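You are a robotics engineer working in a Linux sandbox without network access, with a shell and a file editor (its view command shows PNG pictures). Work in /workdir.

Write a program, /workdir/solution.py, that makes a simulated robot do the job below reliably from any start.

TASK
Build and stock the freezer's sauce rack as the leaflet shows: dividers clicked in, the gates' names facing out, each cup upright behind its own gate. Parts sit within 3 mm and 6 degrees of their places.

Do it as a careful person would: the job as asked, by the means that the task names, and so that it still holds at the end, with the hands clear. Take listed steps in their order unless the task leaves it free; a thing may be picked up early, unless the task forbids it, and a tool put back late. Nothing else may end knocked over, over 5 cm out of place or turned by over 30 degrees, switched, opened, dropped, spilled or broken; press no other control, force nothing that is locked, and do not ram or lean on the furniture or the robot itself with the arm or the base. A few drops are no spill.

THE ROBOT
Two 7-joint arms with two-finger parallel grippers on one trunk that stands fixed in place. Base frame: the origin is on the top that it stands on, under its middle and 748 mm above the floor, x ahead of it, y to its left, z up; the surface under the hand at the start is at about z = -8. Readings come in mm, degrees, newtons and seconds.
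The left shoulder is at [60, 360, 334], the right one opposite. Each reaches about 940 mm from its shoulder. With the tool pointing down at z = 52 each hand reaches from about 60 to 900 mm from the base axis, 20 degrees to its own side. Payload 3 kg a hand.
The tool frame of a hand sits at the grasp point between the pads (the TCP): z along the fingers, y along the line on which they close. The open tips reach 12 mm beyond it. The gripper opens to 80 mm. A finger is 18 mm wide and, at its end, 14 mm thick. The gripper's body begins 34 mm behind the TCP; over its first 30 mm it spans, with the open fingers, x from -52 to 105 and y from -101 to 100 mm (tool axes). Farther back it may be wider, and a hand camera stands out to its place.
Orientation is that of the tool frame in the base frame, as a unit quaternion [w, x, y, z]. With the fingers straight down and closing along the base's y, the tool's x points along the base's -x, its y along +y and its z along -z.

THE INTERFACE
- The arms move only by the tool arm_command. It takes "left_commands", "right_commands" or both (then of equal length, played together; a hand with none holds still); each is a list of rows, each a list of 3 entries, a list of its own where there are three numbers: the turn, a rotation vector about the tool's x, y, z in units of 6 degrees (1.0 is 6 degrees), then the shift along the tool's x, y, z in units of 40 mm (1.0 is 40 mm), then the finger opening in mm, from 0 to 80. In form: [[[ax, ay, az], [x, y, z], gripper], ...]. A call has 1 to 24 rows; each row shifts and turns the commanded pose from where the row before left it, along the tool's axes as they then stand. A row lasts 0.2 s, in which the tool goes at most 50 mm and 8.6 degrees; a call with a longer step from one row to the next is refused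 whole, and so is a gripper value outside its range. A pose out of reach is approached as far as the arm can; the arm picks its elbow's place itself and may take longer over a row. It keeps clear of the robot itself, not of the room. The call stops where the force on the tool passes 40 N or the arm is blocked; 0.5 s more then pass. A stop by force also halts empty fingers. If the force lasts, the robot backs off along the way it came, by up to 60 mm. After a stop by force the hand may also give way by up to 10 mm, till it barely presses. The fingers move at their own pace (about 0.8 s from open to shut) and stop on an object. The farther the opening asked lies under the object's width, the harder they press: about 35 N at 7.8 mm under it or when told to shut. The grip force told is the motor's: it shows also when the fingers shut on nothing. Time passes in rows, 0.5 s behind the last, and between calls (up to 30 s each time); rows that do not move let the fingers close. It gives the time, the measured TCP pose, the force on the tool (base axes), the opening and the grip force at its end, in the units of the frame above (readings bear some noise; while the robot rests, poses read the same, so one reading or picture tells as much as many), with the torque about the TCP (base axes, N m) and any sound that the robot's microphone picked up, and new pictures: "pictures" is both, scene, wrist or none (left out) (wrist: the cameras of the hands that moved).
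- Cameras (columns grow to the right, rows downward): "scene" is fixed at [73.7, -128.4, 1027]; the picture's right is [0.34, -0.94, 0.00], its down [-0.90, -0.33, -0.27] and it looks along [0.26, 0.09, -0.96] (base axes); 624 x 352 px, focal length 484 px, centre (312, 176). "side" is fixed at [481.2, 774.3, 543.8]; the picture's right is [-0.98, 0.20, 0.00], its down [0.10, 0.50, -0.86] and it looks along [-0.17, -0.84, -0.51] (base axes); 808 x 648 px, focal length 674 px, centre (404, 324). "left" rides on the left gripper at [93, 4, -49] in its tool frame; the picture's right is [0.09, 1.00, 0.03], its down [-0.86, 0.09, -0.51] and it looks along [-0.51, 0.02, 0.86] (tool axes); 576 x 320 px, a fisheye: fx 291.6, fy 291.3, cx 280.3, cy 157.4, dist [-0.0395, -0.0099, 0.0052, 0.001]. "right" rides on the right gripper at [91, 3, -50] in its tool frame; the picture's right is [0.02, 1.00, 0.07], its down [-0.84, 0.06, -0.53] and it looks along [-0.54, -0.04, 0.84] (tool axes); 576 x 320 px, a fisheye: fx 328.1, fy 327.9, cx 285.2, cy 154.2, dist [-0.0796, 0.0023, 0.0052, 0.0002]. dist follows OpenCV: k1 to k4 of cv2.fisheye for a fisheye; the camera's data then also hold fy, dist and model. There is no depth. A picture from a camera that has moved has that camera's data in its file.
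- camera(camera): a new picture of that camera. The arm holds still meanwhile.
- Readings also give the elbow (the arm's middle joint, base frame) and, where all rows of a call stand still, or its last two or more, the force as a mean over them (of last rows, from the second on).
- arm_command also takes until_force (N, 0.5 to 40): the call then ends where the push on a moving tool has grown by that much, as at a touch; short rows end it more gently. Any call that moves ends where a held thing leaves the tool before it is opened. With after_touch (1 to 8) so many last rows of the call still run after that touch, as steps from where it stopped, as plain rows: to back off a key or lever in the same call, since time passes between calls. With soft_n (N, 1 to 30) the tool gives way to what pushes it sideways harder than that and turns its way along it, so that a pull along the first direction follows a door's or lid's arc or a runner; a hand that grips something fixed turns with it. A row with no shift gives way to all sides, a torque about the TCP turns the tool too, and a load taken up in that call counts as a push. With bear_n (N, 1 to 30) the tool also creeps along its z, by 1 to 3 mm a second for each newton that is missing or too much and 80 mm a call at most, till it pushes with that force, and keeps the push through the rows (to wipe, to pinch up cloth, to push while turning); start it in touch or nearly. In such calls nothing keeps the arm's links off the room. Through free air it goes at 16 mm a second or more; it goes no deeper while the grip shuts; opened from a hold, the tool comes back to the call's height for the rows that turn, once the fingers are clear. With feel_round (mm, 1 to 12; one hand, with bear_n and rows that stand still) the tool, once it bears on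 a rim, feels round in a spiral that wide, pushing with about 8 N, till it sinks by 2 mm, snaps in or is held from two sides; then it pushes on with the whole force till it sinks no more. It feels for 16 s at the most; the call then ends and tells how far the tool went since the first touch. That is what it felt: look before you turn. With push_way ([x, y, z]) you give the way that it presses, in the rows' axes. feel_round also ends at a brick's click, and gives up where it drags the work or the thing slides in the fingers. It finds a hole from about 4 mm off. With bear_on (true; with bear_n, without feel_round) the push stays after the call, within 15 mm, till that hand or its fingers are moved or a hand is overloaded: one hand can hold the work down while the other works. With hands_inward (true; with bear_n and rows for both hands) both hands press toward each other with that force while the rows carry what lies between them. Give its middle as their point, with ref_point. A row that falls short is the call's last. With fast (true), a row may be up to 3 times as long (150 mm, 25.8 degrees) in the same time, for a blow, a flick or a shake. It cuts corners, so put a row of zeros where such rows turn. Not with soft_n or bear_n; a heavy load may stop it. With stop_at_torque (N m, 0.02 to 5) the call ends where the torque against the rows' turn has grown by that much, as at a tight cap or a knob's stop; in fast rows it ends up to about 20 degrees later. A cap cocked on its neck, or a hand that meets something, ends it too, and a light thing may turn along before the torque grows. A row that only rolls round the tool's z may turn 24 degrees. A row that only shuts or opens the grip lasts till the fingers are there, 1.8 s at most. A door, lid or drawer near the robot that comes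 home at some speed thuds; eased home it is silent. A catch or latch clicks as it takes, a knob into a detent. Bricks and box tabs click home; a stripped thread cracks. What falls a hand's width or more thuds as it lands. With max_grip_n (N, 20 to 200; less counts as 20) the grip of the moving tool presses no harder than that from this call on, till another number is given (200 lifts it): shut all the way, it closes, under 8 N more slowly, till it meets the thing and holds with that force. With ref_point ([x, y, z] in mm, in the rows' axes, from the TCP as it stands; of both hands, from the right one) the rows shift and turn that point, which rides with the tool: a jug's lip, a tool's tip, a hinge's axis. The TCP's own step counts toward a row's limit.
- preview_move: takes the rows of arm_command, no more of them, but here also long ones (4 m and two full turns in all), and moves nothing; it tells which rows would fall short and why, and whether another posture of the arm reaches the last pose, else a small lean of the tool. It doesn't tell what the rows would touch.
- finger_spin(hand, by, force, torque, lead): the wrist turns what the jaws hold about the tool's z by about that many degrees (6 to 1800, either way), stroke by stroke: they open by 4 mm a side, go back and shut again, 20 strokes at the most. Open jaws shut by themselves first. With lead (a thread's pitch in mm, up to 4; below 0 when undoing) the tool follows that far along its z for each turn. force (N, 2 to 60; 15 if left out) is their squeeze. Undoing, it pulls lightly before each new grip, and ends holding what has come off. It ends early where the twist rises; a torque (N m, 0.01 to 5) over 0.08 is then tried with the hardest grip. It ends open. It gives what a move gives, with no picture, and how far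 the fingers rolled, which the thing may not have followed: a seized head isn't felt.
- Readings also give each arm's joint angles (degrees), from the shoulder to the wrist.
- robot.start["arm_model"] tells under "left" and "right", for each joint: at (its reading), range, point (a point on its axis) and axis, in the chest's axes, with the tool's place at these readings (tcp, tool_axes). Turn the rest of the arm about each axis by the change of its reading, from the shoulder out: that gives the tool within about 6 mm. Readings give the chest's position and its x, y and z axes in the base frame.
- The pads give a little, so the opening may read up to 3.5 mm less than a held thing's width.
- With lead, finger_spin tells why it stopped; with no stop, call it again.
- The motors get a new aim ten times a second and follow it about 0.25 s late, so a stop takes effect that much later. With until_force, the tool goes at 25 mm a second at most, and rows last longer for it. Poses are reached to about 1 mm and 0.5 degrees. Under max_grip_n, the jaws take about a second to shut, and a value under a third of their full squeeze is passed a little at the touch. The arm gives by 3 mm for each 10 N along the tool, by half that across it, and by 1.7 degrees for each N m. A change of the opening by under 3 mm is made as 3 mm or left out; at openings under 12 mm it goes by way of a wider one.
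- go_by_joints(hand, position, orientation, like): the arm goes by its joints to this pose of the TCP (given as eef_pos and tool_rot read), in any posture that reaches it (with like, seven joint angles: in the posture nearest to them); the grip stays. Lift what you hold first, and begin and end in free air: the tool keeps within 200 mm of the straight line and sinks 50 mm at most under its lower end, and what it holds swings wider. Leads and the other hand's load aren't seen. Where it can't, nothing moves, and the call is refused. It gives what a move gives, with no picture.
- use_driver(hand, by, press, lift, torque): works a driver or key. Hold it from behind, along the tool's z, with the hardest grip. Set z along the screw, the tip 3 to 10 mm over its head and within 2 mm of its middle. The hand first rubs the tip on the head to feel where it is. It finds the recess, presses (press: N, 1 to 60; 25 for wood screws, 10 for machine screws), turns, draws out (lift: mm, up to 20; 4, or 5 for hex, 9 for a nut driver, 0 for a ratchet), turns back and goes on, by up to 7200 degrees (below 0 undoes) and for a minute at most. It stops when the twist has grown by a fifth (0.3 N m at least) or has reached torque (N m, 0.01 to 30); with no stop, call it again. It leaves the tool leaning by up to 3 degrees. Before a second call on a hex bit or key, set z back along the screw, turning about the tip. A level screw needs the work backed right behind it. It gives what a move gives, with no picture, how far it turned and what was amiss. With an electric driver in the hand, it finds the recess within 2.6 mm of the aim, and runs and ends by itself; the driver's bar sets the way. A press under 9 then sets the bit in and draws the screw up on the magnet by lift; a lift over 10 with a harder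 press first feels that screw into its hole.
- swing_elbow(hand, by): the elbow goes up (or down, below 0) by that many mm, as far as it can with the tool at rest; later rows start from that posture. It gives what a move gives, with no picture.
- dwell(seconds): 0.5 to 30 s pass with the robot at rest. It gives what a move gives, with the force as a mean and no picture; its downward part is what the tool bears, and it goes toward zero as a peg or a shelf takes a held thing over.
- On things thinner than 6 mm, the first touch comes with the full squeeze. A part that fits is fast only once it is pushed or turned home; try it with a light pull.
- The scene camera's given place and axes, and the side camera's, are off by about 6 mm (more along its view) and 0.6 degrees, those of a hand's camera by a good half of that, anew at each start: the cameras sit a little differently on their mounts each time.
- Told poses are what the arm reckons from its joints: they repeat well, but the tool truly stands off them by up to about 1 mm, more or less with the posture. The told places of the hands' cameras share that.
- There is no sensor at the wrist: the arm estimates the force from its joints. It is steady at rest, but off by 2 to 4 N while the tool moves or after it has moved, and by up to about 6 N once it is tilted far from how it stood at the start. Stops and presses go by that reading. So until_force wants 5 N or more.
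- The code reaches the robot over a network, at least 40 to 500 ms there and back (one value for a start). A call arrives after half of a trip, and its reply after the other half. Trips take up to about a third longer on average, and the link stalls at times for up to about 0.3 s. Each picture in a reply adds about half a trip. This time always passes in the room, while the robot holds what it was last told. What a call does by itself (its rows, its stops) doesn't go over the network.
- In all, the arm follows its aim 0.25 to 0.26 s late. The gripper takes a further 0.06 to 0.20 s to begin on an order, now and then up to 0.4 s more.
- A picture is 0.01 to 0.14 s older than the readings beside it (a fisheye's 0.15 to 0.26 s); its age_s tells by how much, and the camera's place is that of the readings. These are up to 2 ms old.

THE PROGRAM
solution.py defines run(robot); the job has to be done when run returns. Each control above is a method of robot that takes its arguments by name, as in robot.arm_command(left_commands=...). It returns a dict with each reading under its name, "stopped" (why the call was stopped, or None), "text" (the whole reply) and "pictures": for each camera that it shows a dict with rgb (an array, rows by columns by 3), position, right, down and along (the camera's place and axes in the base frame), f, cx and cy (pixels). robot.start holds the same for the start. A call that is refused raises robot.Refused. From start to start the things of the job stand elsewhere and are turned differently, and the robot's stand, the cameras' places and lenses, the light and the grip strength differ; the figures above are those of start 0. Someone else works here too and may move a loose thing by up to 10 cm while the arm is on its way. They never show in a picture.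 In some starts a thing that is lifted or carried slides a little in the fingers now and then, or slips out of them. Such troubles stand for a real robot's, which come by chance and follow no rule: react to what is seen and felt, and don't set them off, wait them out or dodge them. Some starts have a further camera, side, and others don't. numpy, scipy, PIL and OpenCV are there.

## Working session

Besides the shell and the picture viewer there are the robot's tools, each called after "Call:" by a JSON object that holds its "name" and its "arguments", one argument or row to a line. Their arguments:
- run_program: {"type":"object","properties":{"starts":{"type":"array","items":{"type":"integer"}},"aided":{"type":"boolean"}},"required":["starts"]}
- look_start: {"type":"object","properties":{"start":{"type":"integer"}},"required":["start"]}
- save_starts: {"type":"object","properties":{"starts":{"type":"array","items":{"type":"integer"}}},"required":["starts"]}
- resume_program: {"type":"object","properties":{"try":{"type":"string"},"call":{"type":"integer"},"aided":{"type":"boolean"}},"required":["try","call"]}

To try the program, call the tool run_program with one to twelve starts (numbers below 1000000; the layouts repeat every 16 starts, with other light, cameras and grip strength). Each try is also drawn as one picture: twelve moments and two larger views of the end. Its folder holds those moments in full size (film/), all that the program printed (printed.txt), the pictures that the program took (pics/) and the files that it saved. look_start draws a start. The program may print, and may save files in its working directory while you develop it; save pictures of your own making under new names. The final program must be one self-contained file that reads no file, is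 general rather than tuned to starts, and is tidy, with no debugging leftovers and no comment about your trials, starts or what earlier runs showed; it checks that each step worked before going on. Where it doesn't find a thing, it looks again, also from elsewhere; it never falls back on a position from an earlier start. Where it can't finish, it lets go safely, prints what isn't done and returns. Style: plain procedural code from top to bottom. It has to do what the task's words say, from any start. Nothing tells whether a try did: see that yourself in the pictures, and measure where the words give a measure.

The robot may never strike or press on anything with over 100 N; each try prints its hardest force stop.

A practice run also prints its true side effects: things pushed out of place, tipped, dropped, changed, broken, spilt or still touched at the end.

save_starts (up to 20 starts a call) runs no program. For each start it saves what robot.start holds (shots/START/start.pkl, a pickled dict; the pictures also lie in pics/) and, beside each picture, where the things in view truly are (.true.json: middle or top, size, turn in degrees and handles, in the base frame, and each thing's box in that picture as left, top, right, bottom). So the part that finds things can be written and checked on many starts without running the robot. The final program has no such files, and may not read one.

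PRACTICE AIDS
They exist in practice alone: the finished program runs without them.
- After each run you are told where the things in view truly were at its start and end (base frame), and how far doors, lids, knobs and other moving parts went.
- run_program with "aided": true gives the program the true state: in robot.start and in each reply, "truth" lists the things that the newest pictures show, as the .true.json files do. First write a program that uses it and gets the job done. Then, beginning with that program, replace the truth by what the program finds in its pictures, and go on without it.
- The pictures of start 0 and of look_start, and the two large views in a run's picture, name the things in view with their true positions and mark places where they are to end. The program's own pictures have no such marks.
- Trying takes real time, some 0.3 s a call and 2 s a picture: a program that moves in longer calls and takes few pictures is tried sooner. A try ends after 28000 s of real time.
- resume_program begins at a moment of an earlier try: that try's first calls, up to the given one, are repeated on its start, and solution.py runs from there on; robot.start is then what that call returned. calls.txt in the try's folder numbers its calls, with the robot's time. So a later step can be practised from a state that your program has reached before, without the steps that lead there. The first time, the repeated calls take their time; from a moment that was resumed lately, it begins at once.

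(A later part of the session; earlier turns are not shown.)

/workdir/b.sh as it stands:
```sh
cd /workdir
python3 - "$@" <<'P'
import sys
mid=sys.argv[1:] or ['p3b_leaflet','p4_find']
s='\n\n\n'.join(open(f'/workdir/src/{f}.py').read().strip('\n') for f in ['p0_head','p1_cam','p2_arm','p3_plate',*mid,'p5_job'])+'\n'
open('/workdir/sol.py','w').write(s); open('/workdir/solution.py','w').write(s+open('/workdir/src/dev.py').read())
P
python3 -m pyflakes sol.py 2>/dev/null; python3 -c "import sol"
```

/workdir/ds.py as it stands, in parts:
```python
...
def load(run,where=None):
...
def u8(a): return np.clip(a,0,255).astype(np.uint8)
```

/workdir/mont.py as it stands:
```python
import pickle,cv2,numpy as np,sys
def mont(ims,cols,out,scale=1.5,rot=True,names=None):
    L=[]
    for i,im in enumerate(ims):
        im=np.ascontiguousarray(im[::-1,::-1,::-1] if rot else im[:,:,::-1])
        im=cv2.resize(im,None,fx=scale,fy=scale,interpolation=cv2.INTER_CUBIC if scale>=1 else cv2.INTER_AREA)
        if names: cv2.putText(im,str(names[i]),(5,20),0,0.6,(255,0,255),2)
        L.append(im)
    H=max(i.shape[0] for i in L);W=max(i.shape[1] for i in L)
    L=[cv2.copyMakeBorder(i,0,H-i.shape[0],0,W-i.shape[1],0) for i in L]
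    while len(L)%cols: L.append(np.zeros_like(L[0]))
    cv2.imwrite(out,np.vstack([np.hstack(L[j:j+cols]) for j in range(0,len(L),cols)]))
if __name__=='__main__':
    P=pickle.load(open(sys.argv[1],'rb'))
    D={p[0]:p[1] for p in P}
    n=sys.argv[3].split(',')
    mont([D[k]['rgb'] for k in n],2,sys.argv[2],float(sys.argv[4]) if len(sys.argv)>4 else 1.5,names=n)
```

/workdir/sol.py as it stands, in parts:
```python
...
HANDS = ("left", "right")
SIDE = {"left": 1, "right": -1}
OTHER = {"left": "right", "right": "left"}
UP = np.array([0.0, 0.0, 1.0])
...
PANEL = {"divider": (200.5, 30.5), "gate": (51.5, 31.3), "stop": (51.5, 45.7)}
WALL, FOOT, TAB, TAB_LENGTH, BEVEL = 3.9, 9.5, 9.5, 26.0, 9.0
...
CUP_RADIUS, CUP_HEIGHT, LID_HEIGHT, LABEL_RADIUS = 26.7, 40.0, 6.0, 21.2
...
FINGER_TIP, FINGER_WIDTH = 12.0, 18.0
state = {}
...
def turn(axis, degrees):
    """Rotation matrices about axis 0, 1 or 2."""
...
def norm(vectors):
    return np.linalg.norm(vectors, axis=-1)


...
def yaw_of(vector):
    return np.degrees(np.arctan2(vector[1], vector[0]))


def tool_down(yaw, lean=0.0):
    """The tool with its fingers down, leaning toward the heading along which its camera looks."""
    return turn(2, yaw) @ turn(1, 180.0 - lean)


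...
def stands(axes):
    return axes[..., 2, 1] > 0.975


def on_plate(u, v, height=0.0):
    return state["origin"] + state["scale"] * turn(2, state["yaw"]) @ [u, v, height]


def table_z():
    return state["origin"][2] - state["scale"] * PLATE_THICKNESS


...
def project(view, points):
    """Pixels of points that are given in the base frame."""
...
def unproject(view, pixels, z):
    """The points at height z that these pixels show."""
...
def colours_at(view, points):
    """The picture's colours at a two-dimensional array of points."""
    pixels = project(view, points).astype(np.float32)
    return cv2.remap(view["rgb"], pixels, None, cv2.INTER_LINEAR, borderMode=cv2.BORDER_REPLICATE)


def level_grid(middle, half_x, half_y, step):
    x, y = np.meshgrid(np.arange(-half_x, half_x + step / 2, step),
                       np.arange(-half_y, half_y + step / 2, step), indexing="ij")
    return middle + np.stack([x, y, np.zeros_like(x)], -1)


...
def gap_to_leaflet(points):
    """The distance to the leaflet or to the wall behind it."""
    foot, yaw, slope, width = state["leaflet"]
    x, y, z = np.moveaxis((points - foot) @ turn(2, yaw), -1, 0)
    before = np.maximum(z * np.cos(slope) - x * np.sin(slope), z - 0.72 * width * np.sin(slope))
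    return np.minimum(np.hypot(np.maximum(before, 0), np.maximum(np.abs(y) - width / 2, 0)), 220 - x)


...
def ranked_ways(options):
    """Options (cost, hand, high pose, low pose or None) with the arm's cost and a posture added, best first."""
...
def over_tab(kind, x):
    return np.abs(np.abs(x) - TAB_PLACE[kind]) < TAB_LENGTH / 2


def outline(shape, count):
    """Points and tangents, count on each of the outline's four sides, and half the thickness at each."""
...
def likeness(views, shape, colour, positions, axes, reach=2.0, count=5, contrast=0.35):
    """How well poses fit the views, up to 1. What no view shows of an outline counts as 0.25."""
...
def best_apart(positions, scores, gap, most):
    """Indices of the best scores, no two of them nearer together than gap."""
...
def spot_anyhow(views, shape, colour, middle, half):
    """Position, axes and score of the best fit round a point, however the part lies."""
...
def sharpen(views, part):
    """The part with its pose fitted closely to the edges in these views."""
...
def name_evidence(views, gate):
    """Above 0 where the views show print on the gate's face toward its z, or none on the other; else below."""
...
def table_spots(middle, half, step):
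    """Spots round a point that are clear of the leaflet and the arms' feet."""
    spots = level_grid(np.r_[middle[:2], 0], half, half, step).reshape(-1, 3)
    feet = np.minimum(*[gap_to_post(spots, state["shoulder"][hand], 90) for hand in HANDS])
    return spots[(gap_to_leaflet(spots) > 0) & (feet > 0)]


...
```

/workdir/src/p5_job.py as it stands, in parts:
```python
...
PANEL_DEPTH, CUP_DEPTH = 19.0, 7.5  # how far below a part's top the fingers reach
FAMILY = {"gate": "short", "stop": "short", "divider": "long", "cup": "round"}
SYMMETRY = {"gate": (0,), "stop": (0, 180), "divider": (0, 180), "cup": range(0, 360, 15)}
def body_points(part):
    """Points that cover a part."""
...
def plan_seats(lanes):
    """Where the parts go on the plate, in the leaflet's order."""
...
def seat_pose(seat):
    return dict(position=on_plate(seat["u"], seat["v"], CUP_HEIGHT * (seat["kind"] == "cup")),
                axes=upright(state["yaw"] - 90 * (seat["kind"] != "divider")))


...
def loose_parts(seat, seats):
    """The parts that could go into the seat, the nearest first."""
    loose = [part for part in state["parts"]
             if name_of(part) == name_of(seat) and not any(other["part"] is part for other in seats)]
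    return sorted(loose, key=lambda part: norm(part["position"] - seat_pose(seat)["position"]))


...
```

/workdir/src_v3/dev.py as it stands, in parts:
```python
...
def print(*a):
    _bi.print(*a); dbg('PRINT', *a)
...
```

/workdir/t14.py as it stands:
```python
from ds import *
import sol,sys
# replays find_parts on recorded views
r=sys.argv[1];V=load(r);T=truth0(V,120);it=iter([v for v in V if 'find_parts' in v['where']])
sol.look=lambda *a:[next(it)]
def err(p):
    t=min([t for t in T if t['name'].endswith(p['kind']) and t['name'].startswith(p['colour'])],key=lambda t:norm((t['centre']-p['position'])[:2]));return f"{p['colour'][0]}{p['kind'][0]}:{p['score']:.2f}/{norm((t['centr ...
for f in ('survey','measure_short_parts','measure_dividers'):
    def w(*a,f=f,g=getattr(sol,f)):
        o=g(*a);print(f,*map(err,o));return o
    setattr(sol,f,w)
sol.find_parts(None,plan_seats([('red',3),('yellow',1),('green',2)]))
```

```bash
cd /workdir && cut -c1-250 runs/014_start0/log.txt | sed -E 's/ q \[[^]]*\]//' | head -70; python3 - <<'E'
import pickle
from mont import mont
R=pickle.load(open('runs/014_start0/rec.pkl','rb'))['rec']
import cv2
mont([cv2.resize(r['pic']['rgb'],(576,320)) for r in R],4,'v/a.png',0.8,names=[str(r['n']) for r in R])
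E
```

```text
1 1.5 arm l begin [539.7, 164.7, 380.0] F [1.2, -2.2, -0.6] o 80.0 0.1 
2 2.5 arm r begin [540.0, -357.7, 380.5] F [0.4, -0.1, 1.5] o 80.0 0.0 
3 3.9 go_ r park<begin [455.7, -415.8, 377.9] F [1.1, 0.1, 0.6] o 80.0 0.3 
[(np.float64(3.5572562198803594), 40, 25, 30), (np.float64(4.723601595113568), -40, -25, 30), (np.float64(5.341289816786224), 20, 25, 0), (np.float64(5.394525531321568), -40, -25, 0), (np.float64(5.406246428623053), 40, 25, 0)] 70
det 0.9999999999999999 1.0 [ 0.    0.31 -0.95]
4 5.6 arm l approach [540.2, 164.6, 379.7] F [0.8, -1.8, -0.7] o 51.1 0.0 
5 7.7 go_ l approach [333.8, -2.4, 280.4] F [-1.1, -1.3, 0.2] o 51.1 0.0 
6 9.2 arm r  [455.4, -415.4, 377.7] F [0.5, -0.8, 1.1] o 14.3 0.1 
7 11.3 go_ r  [421.1, -95.6, 295.4] F [1.8, -2.7, 1.1] o 14.3 0.0 
True
8 preview  ['every row is in reach']
every row is in reach
9 14.1 arm r  [386.9, -59.8, 286.4] F [3.9, -2.2, -0.1] o 14.3 0.1 
60 True [-0.07 -0.59 59.86] [-0.2  -0.02 -0.38]
10 15.5 arm r  [373.2, -45.8, 282.0] F [0.9, -2.5, 1.1] o 14.3 0.0 
40 True [-0.28  0.07 39.79] [-0.3  -0.02 -0.38]
11 16.7 arm r  [366.5, -38.2, 280.2] F [-0.1, -2.4, -1.3] o 14.3 0.0 
30 True [ 0.09 -0.1  29.51] [-0.2  -0.02 -0.38]
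12 17.7 arm r  [359.8, -31.5, 278.5] F [1.1, -2.2, -0.5] o 14.3 0.1 
20 True [-0.15 -0.19 19.89] [-0.2  -0.02 -0.38]
13 18.9 arm r  [352.8, -24.4, 276.6] F [1.3, -2.3, 0.9] o 14.3 0.1 
10 True [-0.33 -0.18  9.74] [-0.2  -0.02 -0.38]
14 19.7 arm r  [349.4, -21.0, 275.2] F [1.1, -4.1, 1.2] o 14.3 0.0 
5 True [-0.4   0.3   4.75] [-0.2  -0.02 -0.38]
15 20.8 arm r  [346.2, -17.2, 274.3] F [1.1, -2.5, 0.4] o 14.3 0.1 
0 True [-0.1   0.23 -0.29] [-0.2  -0.02 -0.38]
17 camera right 
19 camera left 
20 camera scene 
21 camera side 
22 25.5 arm r  [420.9, -95.7, 294.9] F [0.6, -0.8, -0.1] o 14.3 0.1 
23 27.7 go_ r park [455.3, -415.7, 377.4] F [-0.2, 0.5, 1.6] o 14.3 0.1 
24 30.1 go_ l park [455.6, 416.4, 377.6] F [-1.6, -1.4, -0.5] o 51.1 0.1 
[(np.float64(3.4461013098339253), 40, -25, 60), (np.float64(4.406606866906728), 20, -25, 90), (np.float64(4.550964615001957), 20, -25, 60), (np.float64(4.750468691720601), 40, -25, 90), (np.float64(4.942811183375179), 0, 0, 90)] 81
det 1.0 1.0 [ 0.  0. -1.]
25 32.0 arm r approach [455.6, -415.4, 377.3] F [-0.2, 0.3, 1.5] o 51.1 0.0 
26 35.6 go_ r approach [336.7, -2.1, 282.2] F [1.7, -2.4, 0.8] o 51.1 0.1 
27 36.9 arm l  [455.8, 415.9, 377.3] F [-1.5, -1.6, -0.5] o 13.9 0.1 
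28 39.6 go_ l  [318.3, 52.4, 393.1] F [0.7, -0.2, -0.5] o 13.9 0.0 
True
29 preview  ['every row is in reach']
every row is in reach
30 42.3 arm l  [322.3, 32.6, 347.3] F [0.3, 0.2, 1.7] o 13.9 0.0 
60 True [ 0.32  0.31 59.94] [ 0.19 -0.03 -0.08]
31 43.8 arm l  [324.1, 24.8, 329.1] F [-1.1, -0.2, 0.7] o 13.9 0.1 
40 True [ 0.34  0.17 40.06] [ 0.19 -0.03 -0.08]
32 44.8 arm l  [325.5, 21.3, 319.8] F [-0.4, -0.3, 2.3] o 13.9 0.1 
30 True [-0.31  0.04 30.05] [ 0.19 -0.03 -0.08]
33 46.0 arm l  [326.5, 17.3, 310.7] F [-0.5, 0.0, 1.1] o 13.9 0.0 
20 True [-0.3  -0.17 20.06] [ 0.19 -0.03 -0.08]
34 47.0 arm l  [326.9, 13.2, 302.0] F [0.5, -0.9, 0.3] o 13.9 0.0 
10 True [ 0.28 -0.11 10.45] [ 0.19 -0.03 -0.08]
35 47.8 arm l  [327.3, 11.3, 297.2] F [-0.5, -1.0, -0.2] o 13.9 0.1 
5 True [ 0.23 -0.    5.28] [ 0.19 -0.03 -0.08]
36 48.9 arm l  [327.9, 9.9, 293.9] F [-1.4, 0.2, 2.3] o 13.9 0.0 
0 True [ 0.04 -0.22  1.65] [ 0.29 -0.33 -0.68]
38 camera left 
40 camera right 
41 camera scene 
42 camera side 
43 53.6 arm l  [318.5, 52.3, 393.1] F [-0.1, -0.8, -1.4] o 13.9 0.1 
44 56.3 go_ l park [455.1, 415.6, 377.4] F [0.0, -2.2, -0.4] o 13.9 0.1 
45 60.0 go_ r park [455.5, -416.0, 377.5] F [-2.2, 0.7, 3.4] o 51.1 0.0 
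real 52.21762418746948 cpu 1.539633919 {'origin': None, 'yaw': None, 'scale': None, 'mount': {'left': array([0., 0., 0., 0., 0., 0.]), 'right': array([0., 0., 0., 0., 0., 0.])}, 'leaflet': (array([520.,   0.,   0.]), 0.0, 1.05, 450)}
```

View /workdir/v/a.png

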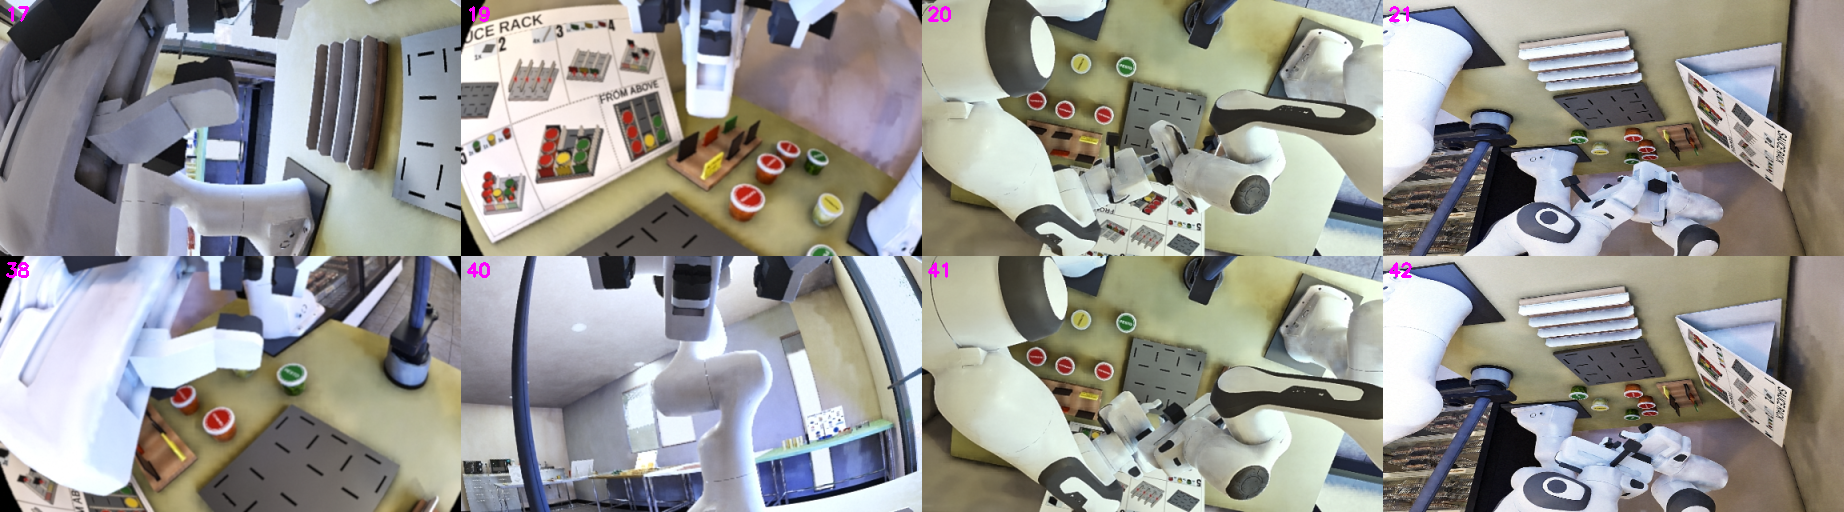

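```bash
cd /workdir && ./b.sh && (for s in 1 4 5 7; do timeout 280 python3 t14.py 013_start$s 2>&1 | tail -3 | cut -c1-260; done > v/o1.txt &
cat > t15.py <<'E'
from ds import *
import sys,time
def draw(v,p,col=(255,0,255)):
    im=u8(v['rgb']).copy();sh=p.get('shape',p.get('kind'))
    if sh in('cup','tub'):
        L=[np.array([turn(1,a)@(r,-d,0) for a in range(0,361,10)]) for r,d in((CUP_RADIUS,0),(21,40))]
    else: L=[outline(sh,8)[0]]
    c=project(v,p['position']).astype(int);im=cv2.resize(im,None,fx=2,fy=2)
    for l in L: cv2.polylines(im,[(2*project(v,p['position']+state['scale']*l@p['axes'].T)+.5).astype(np.int32)],True,col,1)
    return cv2.getRectSubPix(im,(420,300),(float(2*c[0]),float(2*c[1])))
if __name__=='__main__':
  ims=[]
  for r,ns,shapes,col in (('013_start5',(161,166,170),['divider'],'white'),('013_start4',(644,647,652),['cup','tub'],'green')):
    V=[v for v in load(r) if v['n'] in ns]
    mid=unproject(V[0],np.array([288.,160]),10)
    for sh in shapes:
        t=time.time();p=spot_anyhow(V,sh,col,mid,160);t=time.time()-t
        p=sharpen(V,dict(p,kind='cup' if sh!='divider' else sh,colour=col))
        print(r,sh,p['position'],p['axes'][:,1].round(2).tolist(),round(p['score'],2),round(t,1));ims+=[draw(v,p) for v in V]
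    print([(t['name'],t['centre']) for t in V[0]['truth'] if t['name'].startswith(col)]);print(V[0]['truth'][0])
  mont(ims,3,'v/a.png',1)
E
python3 t15.py; wait; cat v/o1.txt)
```

```text
013_start5 divider [ 351.5 -172.2    8.3] [-0.0, 0.01, 1.0] 0.97 3.7
[('white divider', [384.0, 279.0, 18.0]), ('white divider', [331.0, -63.0, 11.0]), ('white divider', [337.0, -111.0, 17.0]), ('white divider', [352.0, -172.0, 17.0])]
{'name': 'red marinara gate', 'centre': [405.0, -292.0, 18.0], 'size': [51.0, 9.0, 41.0], 'yaw': -96.0, 'tilt': 0, 'foot_top_z': [-2.0, 38.0]}
013_start4 cup [258.1 -58.1  23.7] [-0.96, -0.15, 0.23] 0.75 3.2
013_start4 tub [ 354.  -185.1   19.7] [0.2, -0.96, 0.18] 0.78 3.7
[('green pesto gate', [259.0, -55.0, 16.0]), ('green pesto cup', [350.0, -166.0, 16.0]), ('green pesto cup', [231.0, -370.0, 12.0])]
{'name': 'red marinara gate', 'centre': [238.0, 73.0, 16.0], 'size': [53.0, 10.0, 42.0], 'yaw': -81.0, 'tilt': 0, 'foot_top_z': [-5.0, 37.0]}
survey wd:0.99/1.5 wd:0.97/0.9 wd:0.93/1.4 wd:0.85/0.8 rg:0.80/0.6 yg:0.86/0.3 gg:0.76/1.3 bs:0.92/1.3 bs:0.92/0.8 bs:0.91/0.3 yc:0.83/0.8 gc:0.77/1.1 gc:0.72/1.0 rc:0.87/1.1 rc:0.87/0.2 rc:0.86/0.8
measure_short_parts rg:0.68/0.4 yg:0.87/0.9 gg:0.83/0.7 bs:0.96/0.2 bs:0.93/0.4 bs:0.75/0.6
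measure_dividers wd:0.99/0.3 wd:0.99/0.6 wd:0.99/0.2 wd:0.99/0.5
survey wd:0.98/0.9 wd:0.91/1.6 wd:0.89/1.4 wd:0.72/4.5 rg:0.97/0.8 yg:0.85/1.6 gg:0.91/0.7 bs:0.99/0.1 bs:0.98/0.8 bs:0.97/0.6 yc:0.93/0.3 gc:0.94/1.2 gc:0.94/0.9 rc:0.96/0.9 rc:0.95/0.4 rc:0.95/0.3
measure_short_parts rg:0.92/0.1 yg:0.80/1.2 gg:0.97/0.6 bs:0.99/0.5 bs:0.98/1.0 bs:0.86/1.2
measure_dividers wd:0.98/1.2 wd:0.98/1.1 wd:0.98/0.8 wd:0.98/1.0
survey wd:0.97/0.6 wd:0.97/0.3 wd:0.94/0.6 wd:0.77/0.9 rg:0.93/0.6 yg:0.89/2.6 gg:0.88/0.7 bs:0.97/1.1 bs:0.97/1.5 bs:0.95/1.5 yc:0.80/0.6 gc:0.83/1.0 gc:0.83/0.6 rc:0.96/1.3 rc:0.94/1.3 rc:0.90/1.1
measure_short_parts rg:0.92/0.7 yg:0.89/0.8 gg:0.94/2.3 bs:0.99/0.3 bs:0.97/0.9 bs:0.95/1.0
measure_dividers wd:0.97/0.6 wd:0.97/0.3 wd:0.97/0.2 wd:0.97/0.8
survey wd:0.97/0.6 wd:0.96/0.3 wd:0.94/0.5 wd:0.74/2.0 rg:0.96/0.3 yg:0.87/0.2 gg:0.88/0.5 bs:0.99/0.6 bs:0.99/0.7 bs:0.97/1.2 yc:0.90/0.6 gc:0.89/0.6 gc:0.87/0.6 rc:0.93/1.3 rc:0.93/0.8 rc:0.92/0.4
measure_short_parts rg:0.98/0.7 yg:0.89/0.9 gg:0.91/0.4 bs:0.99/0.1 bs:0.99/0.4 bs:0.99/0.9
measure_dividers wd:0.97/0.5 wd:0.97/0.2 wd:0.97/0.3 wd:0.97/0.7
```

View /workdir/v/a.png

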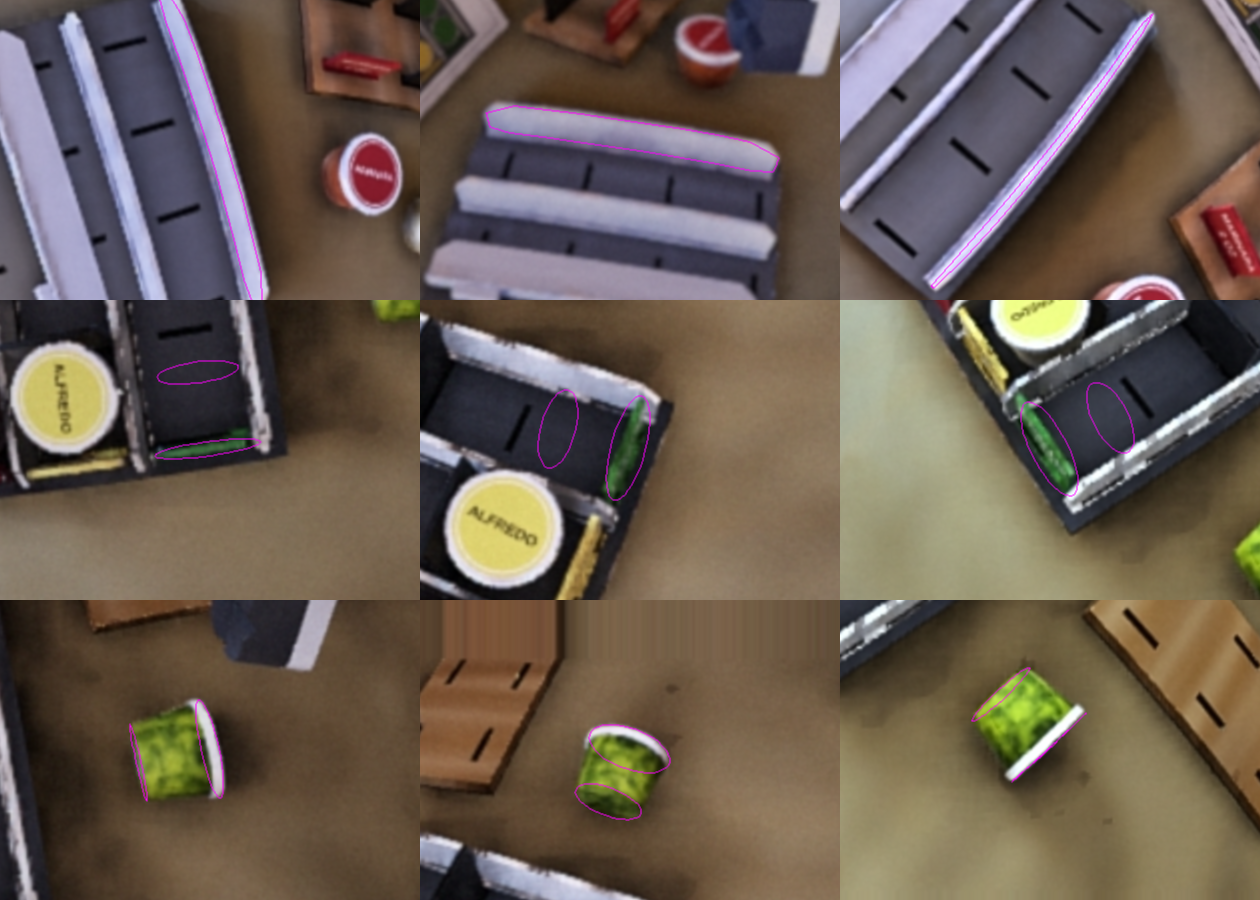

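```bash
cd /workdir && cat > t16.py <<'E'
from ds import *
ims=[]
for r in ('013_start1','013_start14'):
    V=load(r);F=state['first_places'];s=state['scale']
    for fam,w in ((('gate','stop'),'measure_short'),(('divider',),'measure_div'),(None,'calibrate')):
        if fam:
            P=[p for p in F if p['kind'] in fam];mid=np.mean([p['position'] for p in P],0);yaw=yaw_of(P[0]['axes'][:,0]);v=[v for v in V if w in v['where']][1]
        else: mid=on_plate(90,0);yaw=state['yaw'];v=[v for v in V if w in v['where']][0]
        g=mid+s*level_grid(np.zeros(3),150,150,0.75)@turn(2,yaw).T
        im=u8(colours_at(v,g)).copy()
        for k in range(-140,141,20):
            c=int((k+150)/.75);cv2.line(im,(c,197),(c,203),(255,0,255) if k%100 else (0,255,255));cv2.line(im,(197,c),(203,c),(255,0,255) if k%100 else (0,255,255))
        ims.append(im)
    seats=plan_seats([('red',3),('yellow',1),('green',2)])
    S=[v for v in V if v['where'] in('look<fill_seats','look<follow_plate<fill_seats')]
    for i,k in enumerate(('divider','gate','stop','cup')):
        vs=S[4*i:4*i+2]
        print(r,k,[f"{likeness(vs,k,t['colour'],seat_pose(t)['position'][None],seat_pose(t)['axes'][None])[0]:.2f}/{norm(sharpen(vs,dict(t,**seat_pose(t)))['position']-seat_pose(t)['position']):.1f}"+(f" n{name_evidence(vs,seat_pose(t)):.1f}" if k=='gate' else '') for t in seats if t['kind']==k])
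mont(ims,3,'v/a.png',1)
E
python3 t16.py
```

```text
013_start1 divider ['0.80/0.8', '0.99/0.8', '0.54/0.9', '0.38/0.9']
013_start1 gate ['0.87/1.8 n0.3', '0.94/0.9 n0.1', '0.83/1.5 n0.3']
013_start1 stop ['0.79/0.7', '0.67/1.7', '0.67/1.0']
013_start1 cup ['0.82/3.4', '0.84/0.2', '0.82/0.4', '0.87/1.3', '0.89/0.8', '0.91/1.0']
013_start14 divider ['0.91/0.6', '0.95/0.6', '0.49/1.2', '0.22/0.9']
013_start14 gate ['0.90/0.8 n0.2', '0.90/0.8 n0.2', '0.86/0.8 n0.3']
013_start14 stop ['0.77/1.9', '0.71/1.4', '0.65/1.3']
013_start14 cup ['0.88/1.2', '0.90/1.1', '0.88/1.4', '0.89/1.5', '0.97/0.2', '0.89/1.6']
```

View /workdir/v/a.png

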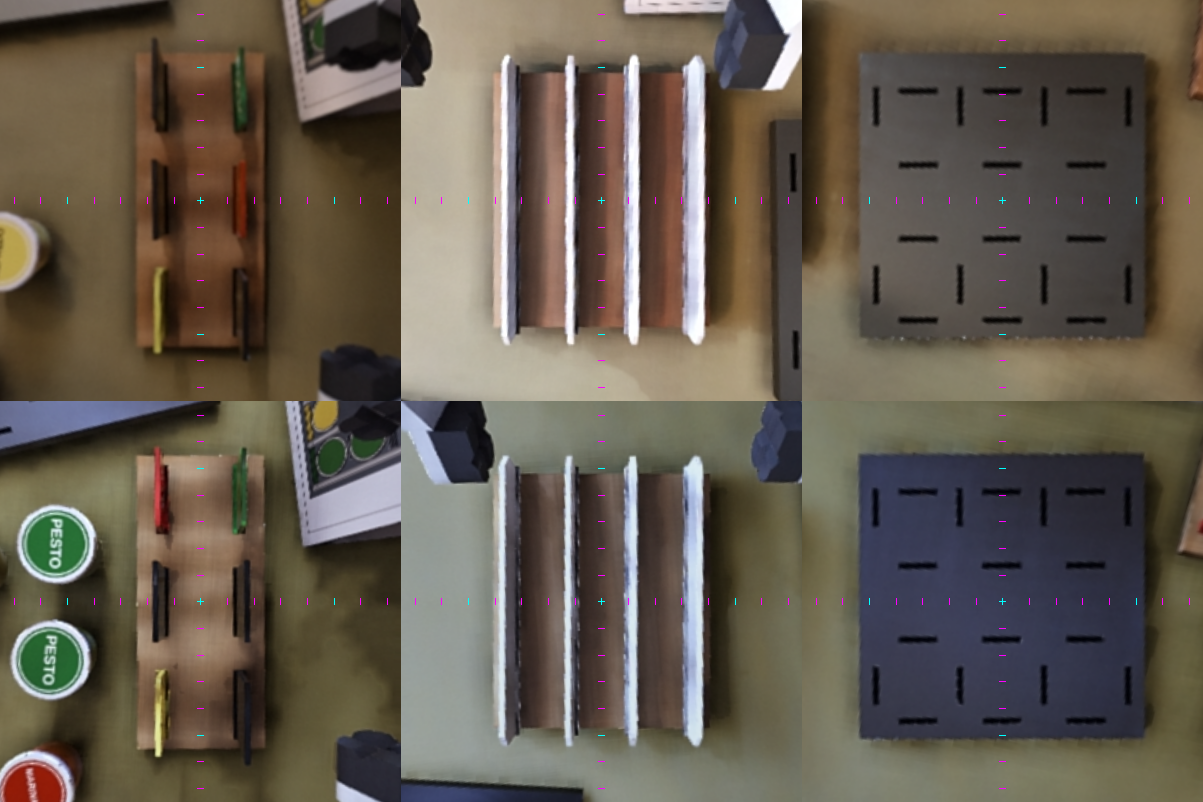

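```bash
cd /workdir && diff <(cat src_v3/p5_job.py) src/p5_job.py; ls; cat mont.py; grep -n -m3 -i "left the\|leaves\|slip" runs/013_start5/log.txt runs/013_start4/log.txt runs/013_start13/log.txt | cut -c1-420
```

```text
12c12
<         points = [radius * heading(yaw) - depth * UP for yaw in range(0, 360, 15) for radius, depth in
---
>         points = [turn(1, yaw) @ (radius, -depth, 0) for yaw in range(0, 360, 15) for radius, depth in
247,249c247,248
<     if seat["kind"] == "cup":
<         return dict(position=on_plate(seat["u"], seat["v"], CUP_HEIGHT), axes=turn(2, state["yaw"]))
<     return dict(position=on_plate(seat["u"], seat["v"]), axes=upright(state["yaw"] - 90 * (seat["kind"] != "divider")))
---
>     return dict(position=on_plate(seat["u"], seat["v"], CUP_HEIGHT * (seat["kind"] == "cup")),
>                 axes=upright(state["yaw"] - 90 * (seat["kind"] != "divider")))
b.sh
ba0.py
cups.py
ds.py
e1.py
e2.py
e3.py
ed.py
geo.py
inhand.py
kin.py
last.sh
lay.py
lg.sh
lib0.py
lib1.py
lib2.py
mkexp.py
mont.py
moved.py
pics
runs
shots
show.py
sol.py
solution.py
src
src_v1
src_v2
src_v3
start0
t1.py
t10.py
t11.py
t12.py
t13.py
t14.py
t15.py
t16.py
t2.py
t3.py
t4.py
t5.py
t6.py
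t7.py
t8.py
t9.py
v
import pickle,cv2,numpy as np,sys
def mont(ims,cols,out,scale=1.5,rot=True,names=None):
    L=[]
    for i,im in enumerate(ims):
        im=np.ascontiguousarray(im[::-1,::-1,::-1] if rot else im[:,:,::-1])
        im=cv2.resize(im,None,fx=scale,fy=scale,interpolation=cv2.INTER_CUBIC if scale>=1 else cv2.INTER_AREA)
        if names: cv2.putText(im,str(names[i]),(5,20),0,0.6,(255,0,255),2)
        L.append(im)
    H=max(i.shape[0] for i in L);W=max(i.shape[1] for i in L)
    L=[cv2.copyMakeBorder(i,0,H-i.shape[0],0,W-i.shape[1],0) for i in L]
    while len(L)%cols: L.append(np.zeros_like(L[0]))
    cv2.imwrite(out,np.vstack([np.hstack(L[j:j+cols]) for j in range(0,len(L),cols)]))
if __name__=='__main__':
    P=pickle.load(open(sys.argv[1],'rb'))
    D={p[0]:p[1] for p in P}
    n=sys.argv[3].split(',')
    mont([D[k]['rgb'] for k in n],2,sys.argv[2],float(sys.argv[4]) if len(sys.argv)>4 else 1.5,names=n)
runs/013_start5/log.txt:120:154 237.1 go_ l approach<set_down<fill_seat<<genexpr><fill_seats [324.3, -48.8, 104.9] F [-2.3, 0.8, 1.2] o 0.0 30.2 q [47, 14, 10, 140, -6, 27, 75] ['stopped (left hand): the held thing left the tool; the commanded pose is now the measured one']
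runs/013_start5/log.txt:162:200 307.4 go_ r park<approach<look<find_again<recover<fill_seat<<genexpr><fill_seats [374.2, -85.4, 141.1] F [-0.1, 0.8, 0.7] o 0.0 28.3 q [24, -1, 18, 153, 1, 28, -127] ['stopped (right hand): the held thing left the tool; the commanded pose is now the measured one']
runs/013_start4/log.txt:390:469 826.4 arm r rise<pick_up<fill_seat<<genexpr><fill_seats [394.5, -214.1, 116.7] F [-1.1, 0.2, -2.4] o 43.0 0.1 q [20, -3, 3, 162, 0, 21, -7] ['stopped in row 5 (right hand): the held thing left the tool; the commanded pose is now the measured one']
runs/013_start4/log.txt:775:637 1211.1 go_ r approach<set_down<fill_seat<<genexpr><fill_seats [329.2, -92.5, 116.5] F [-1.4, 0.6, -0.4] o 38.6 0.1 q [26, -1, 19, 160, 1, 21, -20] ['stopped (right hand): the held thing left the tool; the commanded pose is now the measured one']
runs/013_start13/log.txt:169:210 347.5 arm r rise<set_down<fill_seat<<genexpr><fill_seats [309.6, 37.0, 114.9] F [1.2, -1.0, 0.6] o 0.0 23.7 q [42, 11, 15, 144, -6, 26, 47] ['stopped in row 5 (right hand): the held thing left the tool; the commanded pose is now the measured one']
runs/013_start13/log.txt:331:390 633.4 arm r pick_up<fill_seat<<genexpr><fill_seats [305.1, 57.3, 56.7] F [0.5, -0.6, -0.7] o 0.0 20.8 q [45, 22, 12, 139, -14, 20, 56] ['stopped in row 4 (right hand): the held thing left the tool; the commanded pose is now the measured one']
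runs/013_start13/log.txt:332:391 634.3 arm r rise<pick_up<fill_seat<<genexpr><fill_seats [304.7, 57.1, 67.5] F [0.6, -0.6, -1.6] o 0.0 20.5 q [44, 20, 13, 140, -13, 21, 55] ['stopped in row 1 (right hand): the held thing left the tool; the commanded pose is now the measured one']
```

```bash
cd /workdir && cat > src/p5_grips.py <<'E'
# ---------------------------------------------------------------- grips and ways to carry
#
# A hold is the tool's pose on a part as that part lay or stood when it was last seen.

def hand_boxes(grip):
    """Boxes (in tool axes, on the side of +y) that cover the tapering finger, the body and what is mounted on it."""
    return np.array([[(-FINGER_WIDTH / 2, grip / 2, -34), (FINGER_WIDTH / 2, grip / 2 + thickness, end)]
                     for thickness, end in ((14, FINGER_TIP), (17, -7), (20, -12), (23, -16), (26, -21))]
                    + [[(-24, 0, -120), (24, 102, -34)], [(-52, 0, -120), (112, 24, -42)]])


def hand_points(pose, grip):
    boxes = hand_boxes(grip)
    points = (boxes[:, :1] + np.indices((6, 6, 6)).reshape(3, -1).T / 5 * np.diff(boxes, axis=1)).reshape(-1, 3)
    return pose[0] + np.vstack([points, points * [1, -1, 1]]) @ pose[1].T


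def hand_gap(pose, grip, points):
    """The least distance from points to the hand."""
    local = ((points - pose[0]) @ pose[1])[:, None]
    local[..., 1] = np.abs(local[..., 1])
    boxes = hand_boxes(grip)
    return norm(np.maximum(0, np.maximum(boxes[:, 0] - local, local - boxes[:, 1]))).min(initial=100)


def grip_width(part, hold):
    """How wide the part is between the fingers."""
    x, y, z = ((body_points(part) - hold[0]) @ hold[1]).T
    between = y[(np.abs(x) < FINGER_WIDTH / 2) & (z < FINGER_TIP + 6 * (not stands(part["axes"])))]
    return np.ptp(between) if len(between) else 0


def obstacles(part, middle, within):
    """Points of the other parts and of the boards round a place."""
    points = np.vstack([board_points()] + [body_points(other) for other in state["parts"] if other is not part])
    return points[norm(points - middle) < within]


def roomy_opening(part, hold):
    """The widest opening with which the fingers still keep clear of other things."""
    points = obstacles(part, hold[0], 90)
    openings = np.clip(grip_width(part, hold) + np.arange(8, 21, 2), LEAST_OPENING, 80)
    return max(openings, key=lambda grip: min(hand_gap(hold, grip, points), 6) + grip / 10)


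def top_holds(part, depth, spins, leans):
    """Holds on a standing part, with the fingers' lowest edge that far below its top."""
    top = np.r_[part["position"][:2], body_points(part)[:, 2].max()]
    holds = []
    for spin in spins:
        for lean in leans:
            axes = tool_down(yaw_of(part["axes"][:, 0]) + spin, lean)
            holds.append(tips_at(top - depth * UP, axes))
    return holds


def tips_at(point, axes):
    """The tool's pose with the pads' ends round a point and their lowest edge level with it."""
    reach = np.abs(axes[2]) @ [FINGER_WIDTH / 2, 0, FINGER_TIP]
    return point + reach * UP - axes[:, 2] * [1, 1, 0] * FINGER_TIP / 2, axes


def seating_holds(part):
    """Holds that leave the fingers room in the rack."""
    if not stands(part["axes"]):
        return fallen_holds(part)
    if part["kind"] == "cup":
        return top_holds(part, CUP_DEPTH, SYMMETRY["cup"], (0, -10, 10))
    return top_holds(part, PANEL_DEPTH, (0, 180), (0, -10, -20, 8))


def fetching_holds(part):
    """Holds for a part that has fallen, or stands too close to an arm's foot or to the leaflet."""
    if not stands(part["axes"]):
        return fallen_holds(part)
    if part["kind"] == "cup":
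        return top_holds(part, 16, SYMMETRY["cup"], (0, 18, -25, -35, -45, -52))
    return (top_holds(part, 19, (0, 180), (0, -30))
            + top_holds(part, 9, () if part["kind"] == "divider" else (90, 270), (0, -15, -30)))


def pinch_lines(part):
    """Pairs of a point in a part's own frame and of a direction in the base frame along which it can be pinched."""
    x, y, z = part["axes"].T
    if part["kind"] == "cup":
        spins = range(0, 180, 20) if abs(y[2]) > 0.8 else (0,)
        across = [np.cross(y, turn(2, spin) @ (UP - y[2] * y)) for spin in spins]
        return [((0, -depth, 0), line / norm(line)) for depth in (8, 27) for line in across] + [((0, -20, 0), y)]
    height = PANEL[part["kind"]][1]
    if part["kind"] == "divider":
        return ([((along, (height - TAB * over_tab("divider", along)) / 2, 0), y) for along in (-67, -35, 0, 35, 67)]
                + [((along, height / 2, 0), z) for along in (-70, 0, 70)])
    return [((0, up, 0), x) for up in (8, 14, 21)] + [((0, (height - TAB) / 2, 0), y), ((0, height / 2, 0), z)]


def fallen_holds(part):
    """Holds on a part that doesn't stand, with the fingers closing as nearly level as they may."""
    holds = []
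    for point, line in pinch_lines(part):
        point = part["position"] + state["scale"] * part["axes"] @ point - 6 * UP * (part["kind"] == "cup")
        slope = np.degrees(np.arcsin(np.clip(line[2], -1, 1)))
        for roll in np.unique([slope - np.clip(slope, -slack, slack) for slack in (9, 22)]):
            for way, lean in product((1, -1), (0, 12, 20, -15, -30, -45)):
                axes = turn(2, yaw_of(line) - 90 * way) @ turn(0, way * roll) @ turn(1, 180 - lean)
                holds += [tips_at(point, axes)] * int(abs(roll) < 35)
    return holds


def carried(pose, start, end):
    """Where a pose gets to that rides on a frame (position, axes) from start to end."""
    rotation = end[1] @ start[1].T
    return end[0] + rotation @ (pose[0] - start[0]), rotation @ pose[1]


def pose_of(part):
    return part["position"], part["axes"]


def reach_options(hands, part, hold, pose):
    """Options to have the tool, with this hold on the part, at a pose; none where the hand has no room there."""
    grip = grip_width(part, hold) + 6
    gap = hand_gap(pose, grip, obstacles(part, pose[0], 150))
    slant = np.degrees(np.arccos(min(1, -pose[1][2, 2])))
    if gap < 1 or slant > 55 or grip > 78 or hand_points(pose, 0)[:, 2].min() < table_z() - 4:
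        return []
    hanging = -((body_points(part) - hold[0]) @ hold[1] @ pose[1][2]).min()
    height = state["clutter_z"] + hanging + (8 if part["kind"] == "cup" else 20)
    return [(slant + 0.7 * max(0, 8 - gap) ** 2, hand, (np.r_[pose[0][:2], height], pose[1]), pose) for hand in hands]


def placing_ways(hand, part, hold, goal):
    """Ways to stand the held part at a goal; none while a loose part is in the way."""
    covered = body_points(dict(part, position=goal[0], axes=goal[1]))[:, None, :2]
    if any(other is not part and norm(covered - body_points(other)[:, :2]).min() < 4 for other in loose_parts()):
        return []
    poses = [carried(hold, pose_of(part), (goal[0], turn(2, spin) @ goal[1])) for spin in SYMMETRY[part["kind"]]]
    return ranked_ways([option for pose in poses for option in reach_options([hand], part, hold, pose)])


def seating_ways(hand, part, hold, seat):
    return placing_ways(hand, part, hold, seat_pose(seat))


def standing_ways(hand, part, hold, seat):
    """Ways to stand the held part where one like it has been easy to take."""
    for kind, goal in state["handy_places"]:
        ways = FAMILY[kind] == FAMILY[seat["kind"]] and placing_ways(hand, part, hold, goal)
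        if ways and norm(goal[0] - part["position"]) > 20 * stands(part["axes"]):
            return ways
    return []


def passing_ways(hand, part, hold, seat):
    """Costs and holds with which the other hand can take the held part over and then seat it."""
    seated = dict(part, position=seat_pose(seat)[0], axes=seat_pose(seat)[1])
    depths = (CUP_DEPTH,) if part["kind"] == "cup" else (19, 13)
    giver = hand_points(hold, grip_width(part, hold) + 8)
    ways = []
    for lean, depth in product((0, -10, 8), depths):
        for pose in top_holds(seated, depth, range(0, 360, 45 if part["kind"] == "cup" else 180), (lean,)):
            second = carried(pose, pose_of(seated), pose_of(part))
            gap = hand_gap(second, grip_width(seated, pose) + PASSING_ROOM, giver)
            if gap > 3:
                ways.append((abs(lean) - 3 * depth - 5 * min(gap, 10), second))
    ways.sort(key=lambda way: way[0])
    return next(([way] for way in ways[:6] if seating_ways(OTHER[hand], part, way[1], seat)), [])


def laying_ways(hand, part, hold, seat=None):
    """Ways to lay the held part on the emptiest patches of the table."""
    things = cKDTree(obstacles(part, part["position"], np.inf)[:, :2])
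    spots = table_spots((370, 0), 450, 30)
    spots = spots[np.abs(spots[:, 0] - 360) < 110]
    options = []
    for spin in range(0, 360, 30):
        outline_points = (body_points(part)[::3] - part["position"]) @ turn(2, spin).T
        points = spots[:, None] + outline_points
        room = np.minimum.reduce([things.query(points[..., :2])[0], gap_to_leaflet(points) - 30,
                                  470 - np.abs(points[..., 1])]).min(1)
        for index in best_apart(spots, room, 100, 3):
            goal = (spots[index] - outline_points[:, 2].min() * UP, turn(2, spin) @ part["axes"])
            options += [(cost - 3 * room[index], *rest) for cost, *rest
                        in reach_options([hand], part, hold, carried(hold, pose_of(part), goal)) if room[index] > 8]
    return ranked_ways(options)


def picking_ways(part, holds, onward_ways, seat):
    """Ways to take the part in a hold from which there is a way onward, best first."""
    picks = ranked_ways([option for hold in holds for option in reach_options(HANDS, part, hold, hold)])
    ways = []
    for hand in HANDS:
        for cost, _, high, low, joints in [way for way in picks if way[1] == hand][:6 if stands(part["axes"]) else 40]:
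            onward = onward_ways(hand, part, low, seat)
            if onward:
                ways.append((cost + onward[0][0], hand, high, low, joints))
    return sorted(ways, key=lambda way: way[0])


def meeting_ways(hand, hold, second):
    """Ways to hold a part out in the air so that the other hand reaches its own hold on it, best first."""
    toward = hold[1][:, 2] - second[1][:, 2]
    frame = (hold[0], Rotation.align_vectors([toward, UP], [(1, 0, 0), UP], [np.inf, 1])[0].as_matrix())
    options = []
    for yaw, pitch, roll in product((-40, -20, 0, 20, 40), (-25, 0, 25), range(0, 360, 30)):
        meeting = (np.array([330.0, 0, 250]), turn(2, yaw - 90 * SIDE[hand]) @ turn(1, pitch) @ turn(0, roll))
        giving, taking = carried(hold, frame, meeting), carried(second, frame, meeting)
        for cost, *_ in ranked_ways([(0, OTHER[hand], backed_off(taking), taking)])[:1]:
            options.append((cost, hand, giving, backed_off(giving)))
    return ranked_ways(options)


def backed_off(pose):
    return pose[0] - 120 * pose[1][:, 2], pose[1]
E
python3 -c "import scipy; print(scipy.__version__)"
```

```text
1.16.1
```

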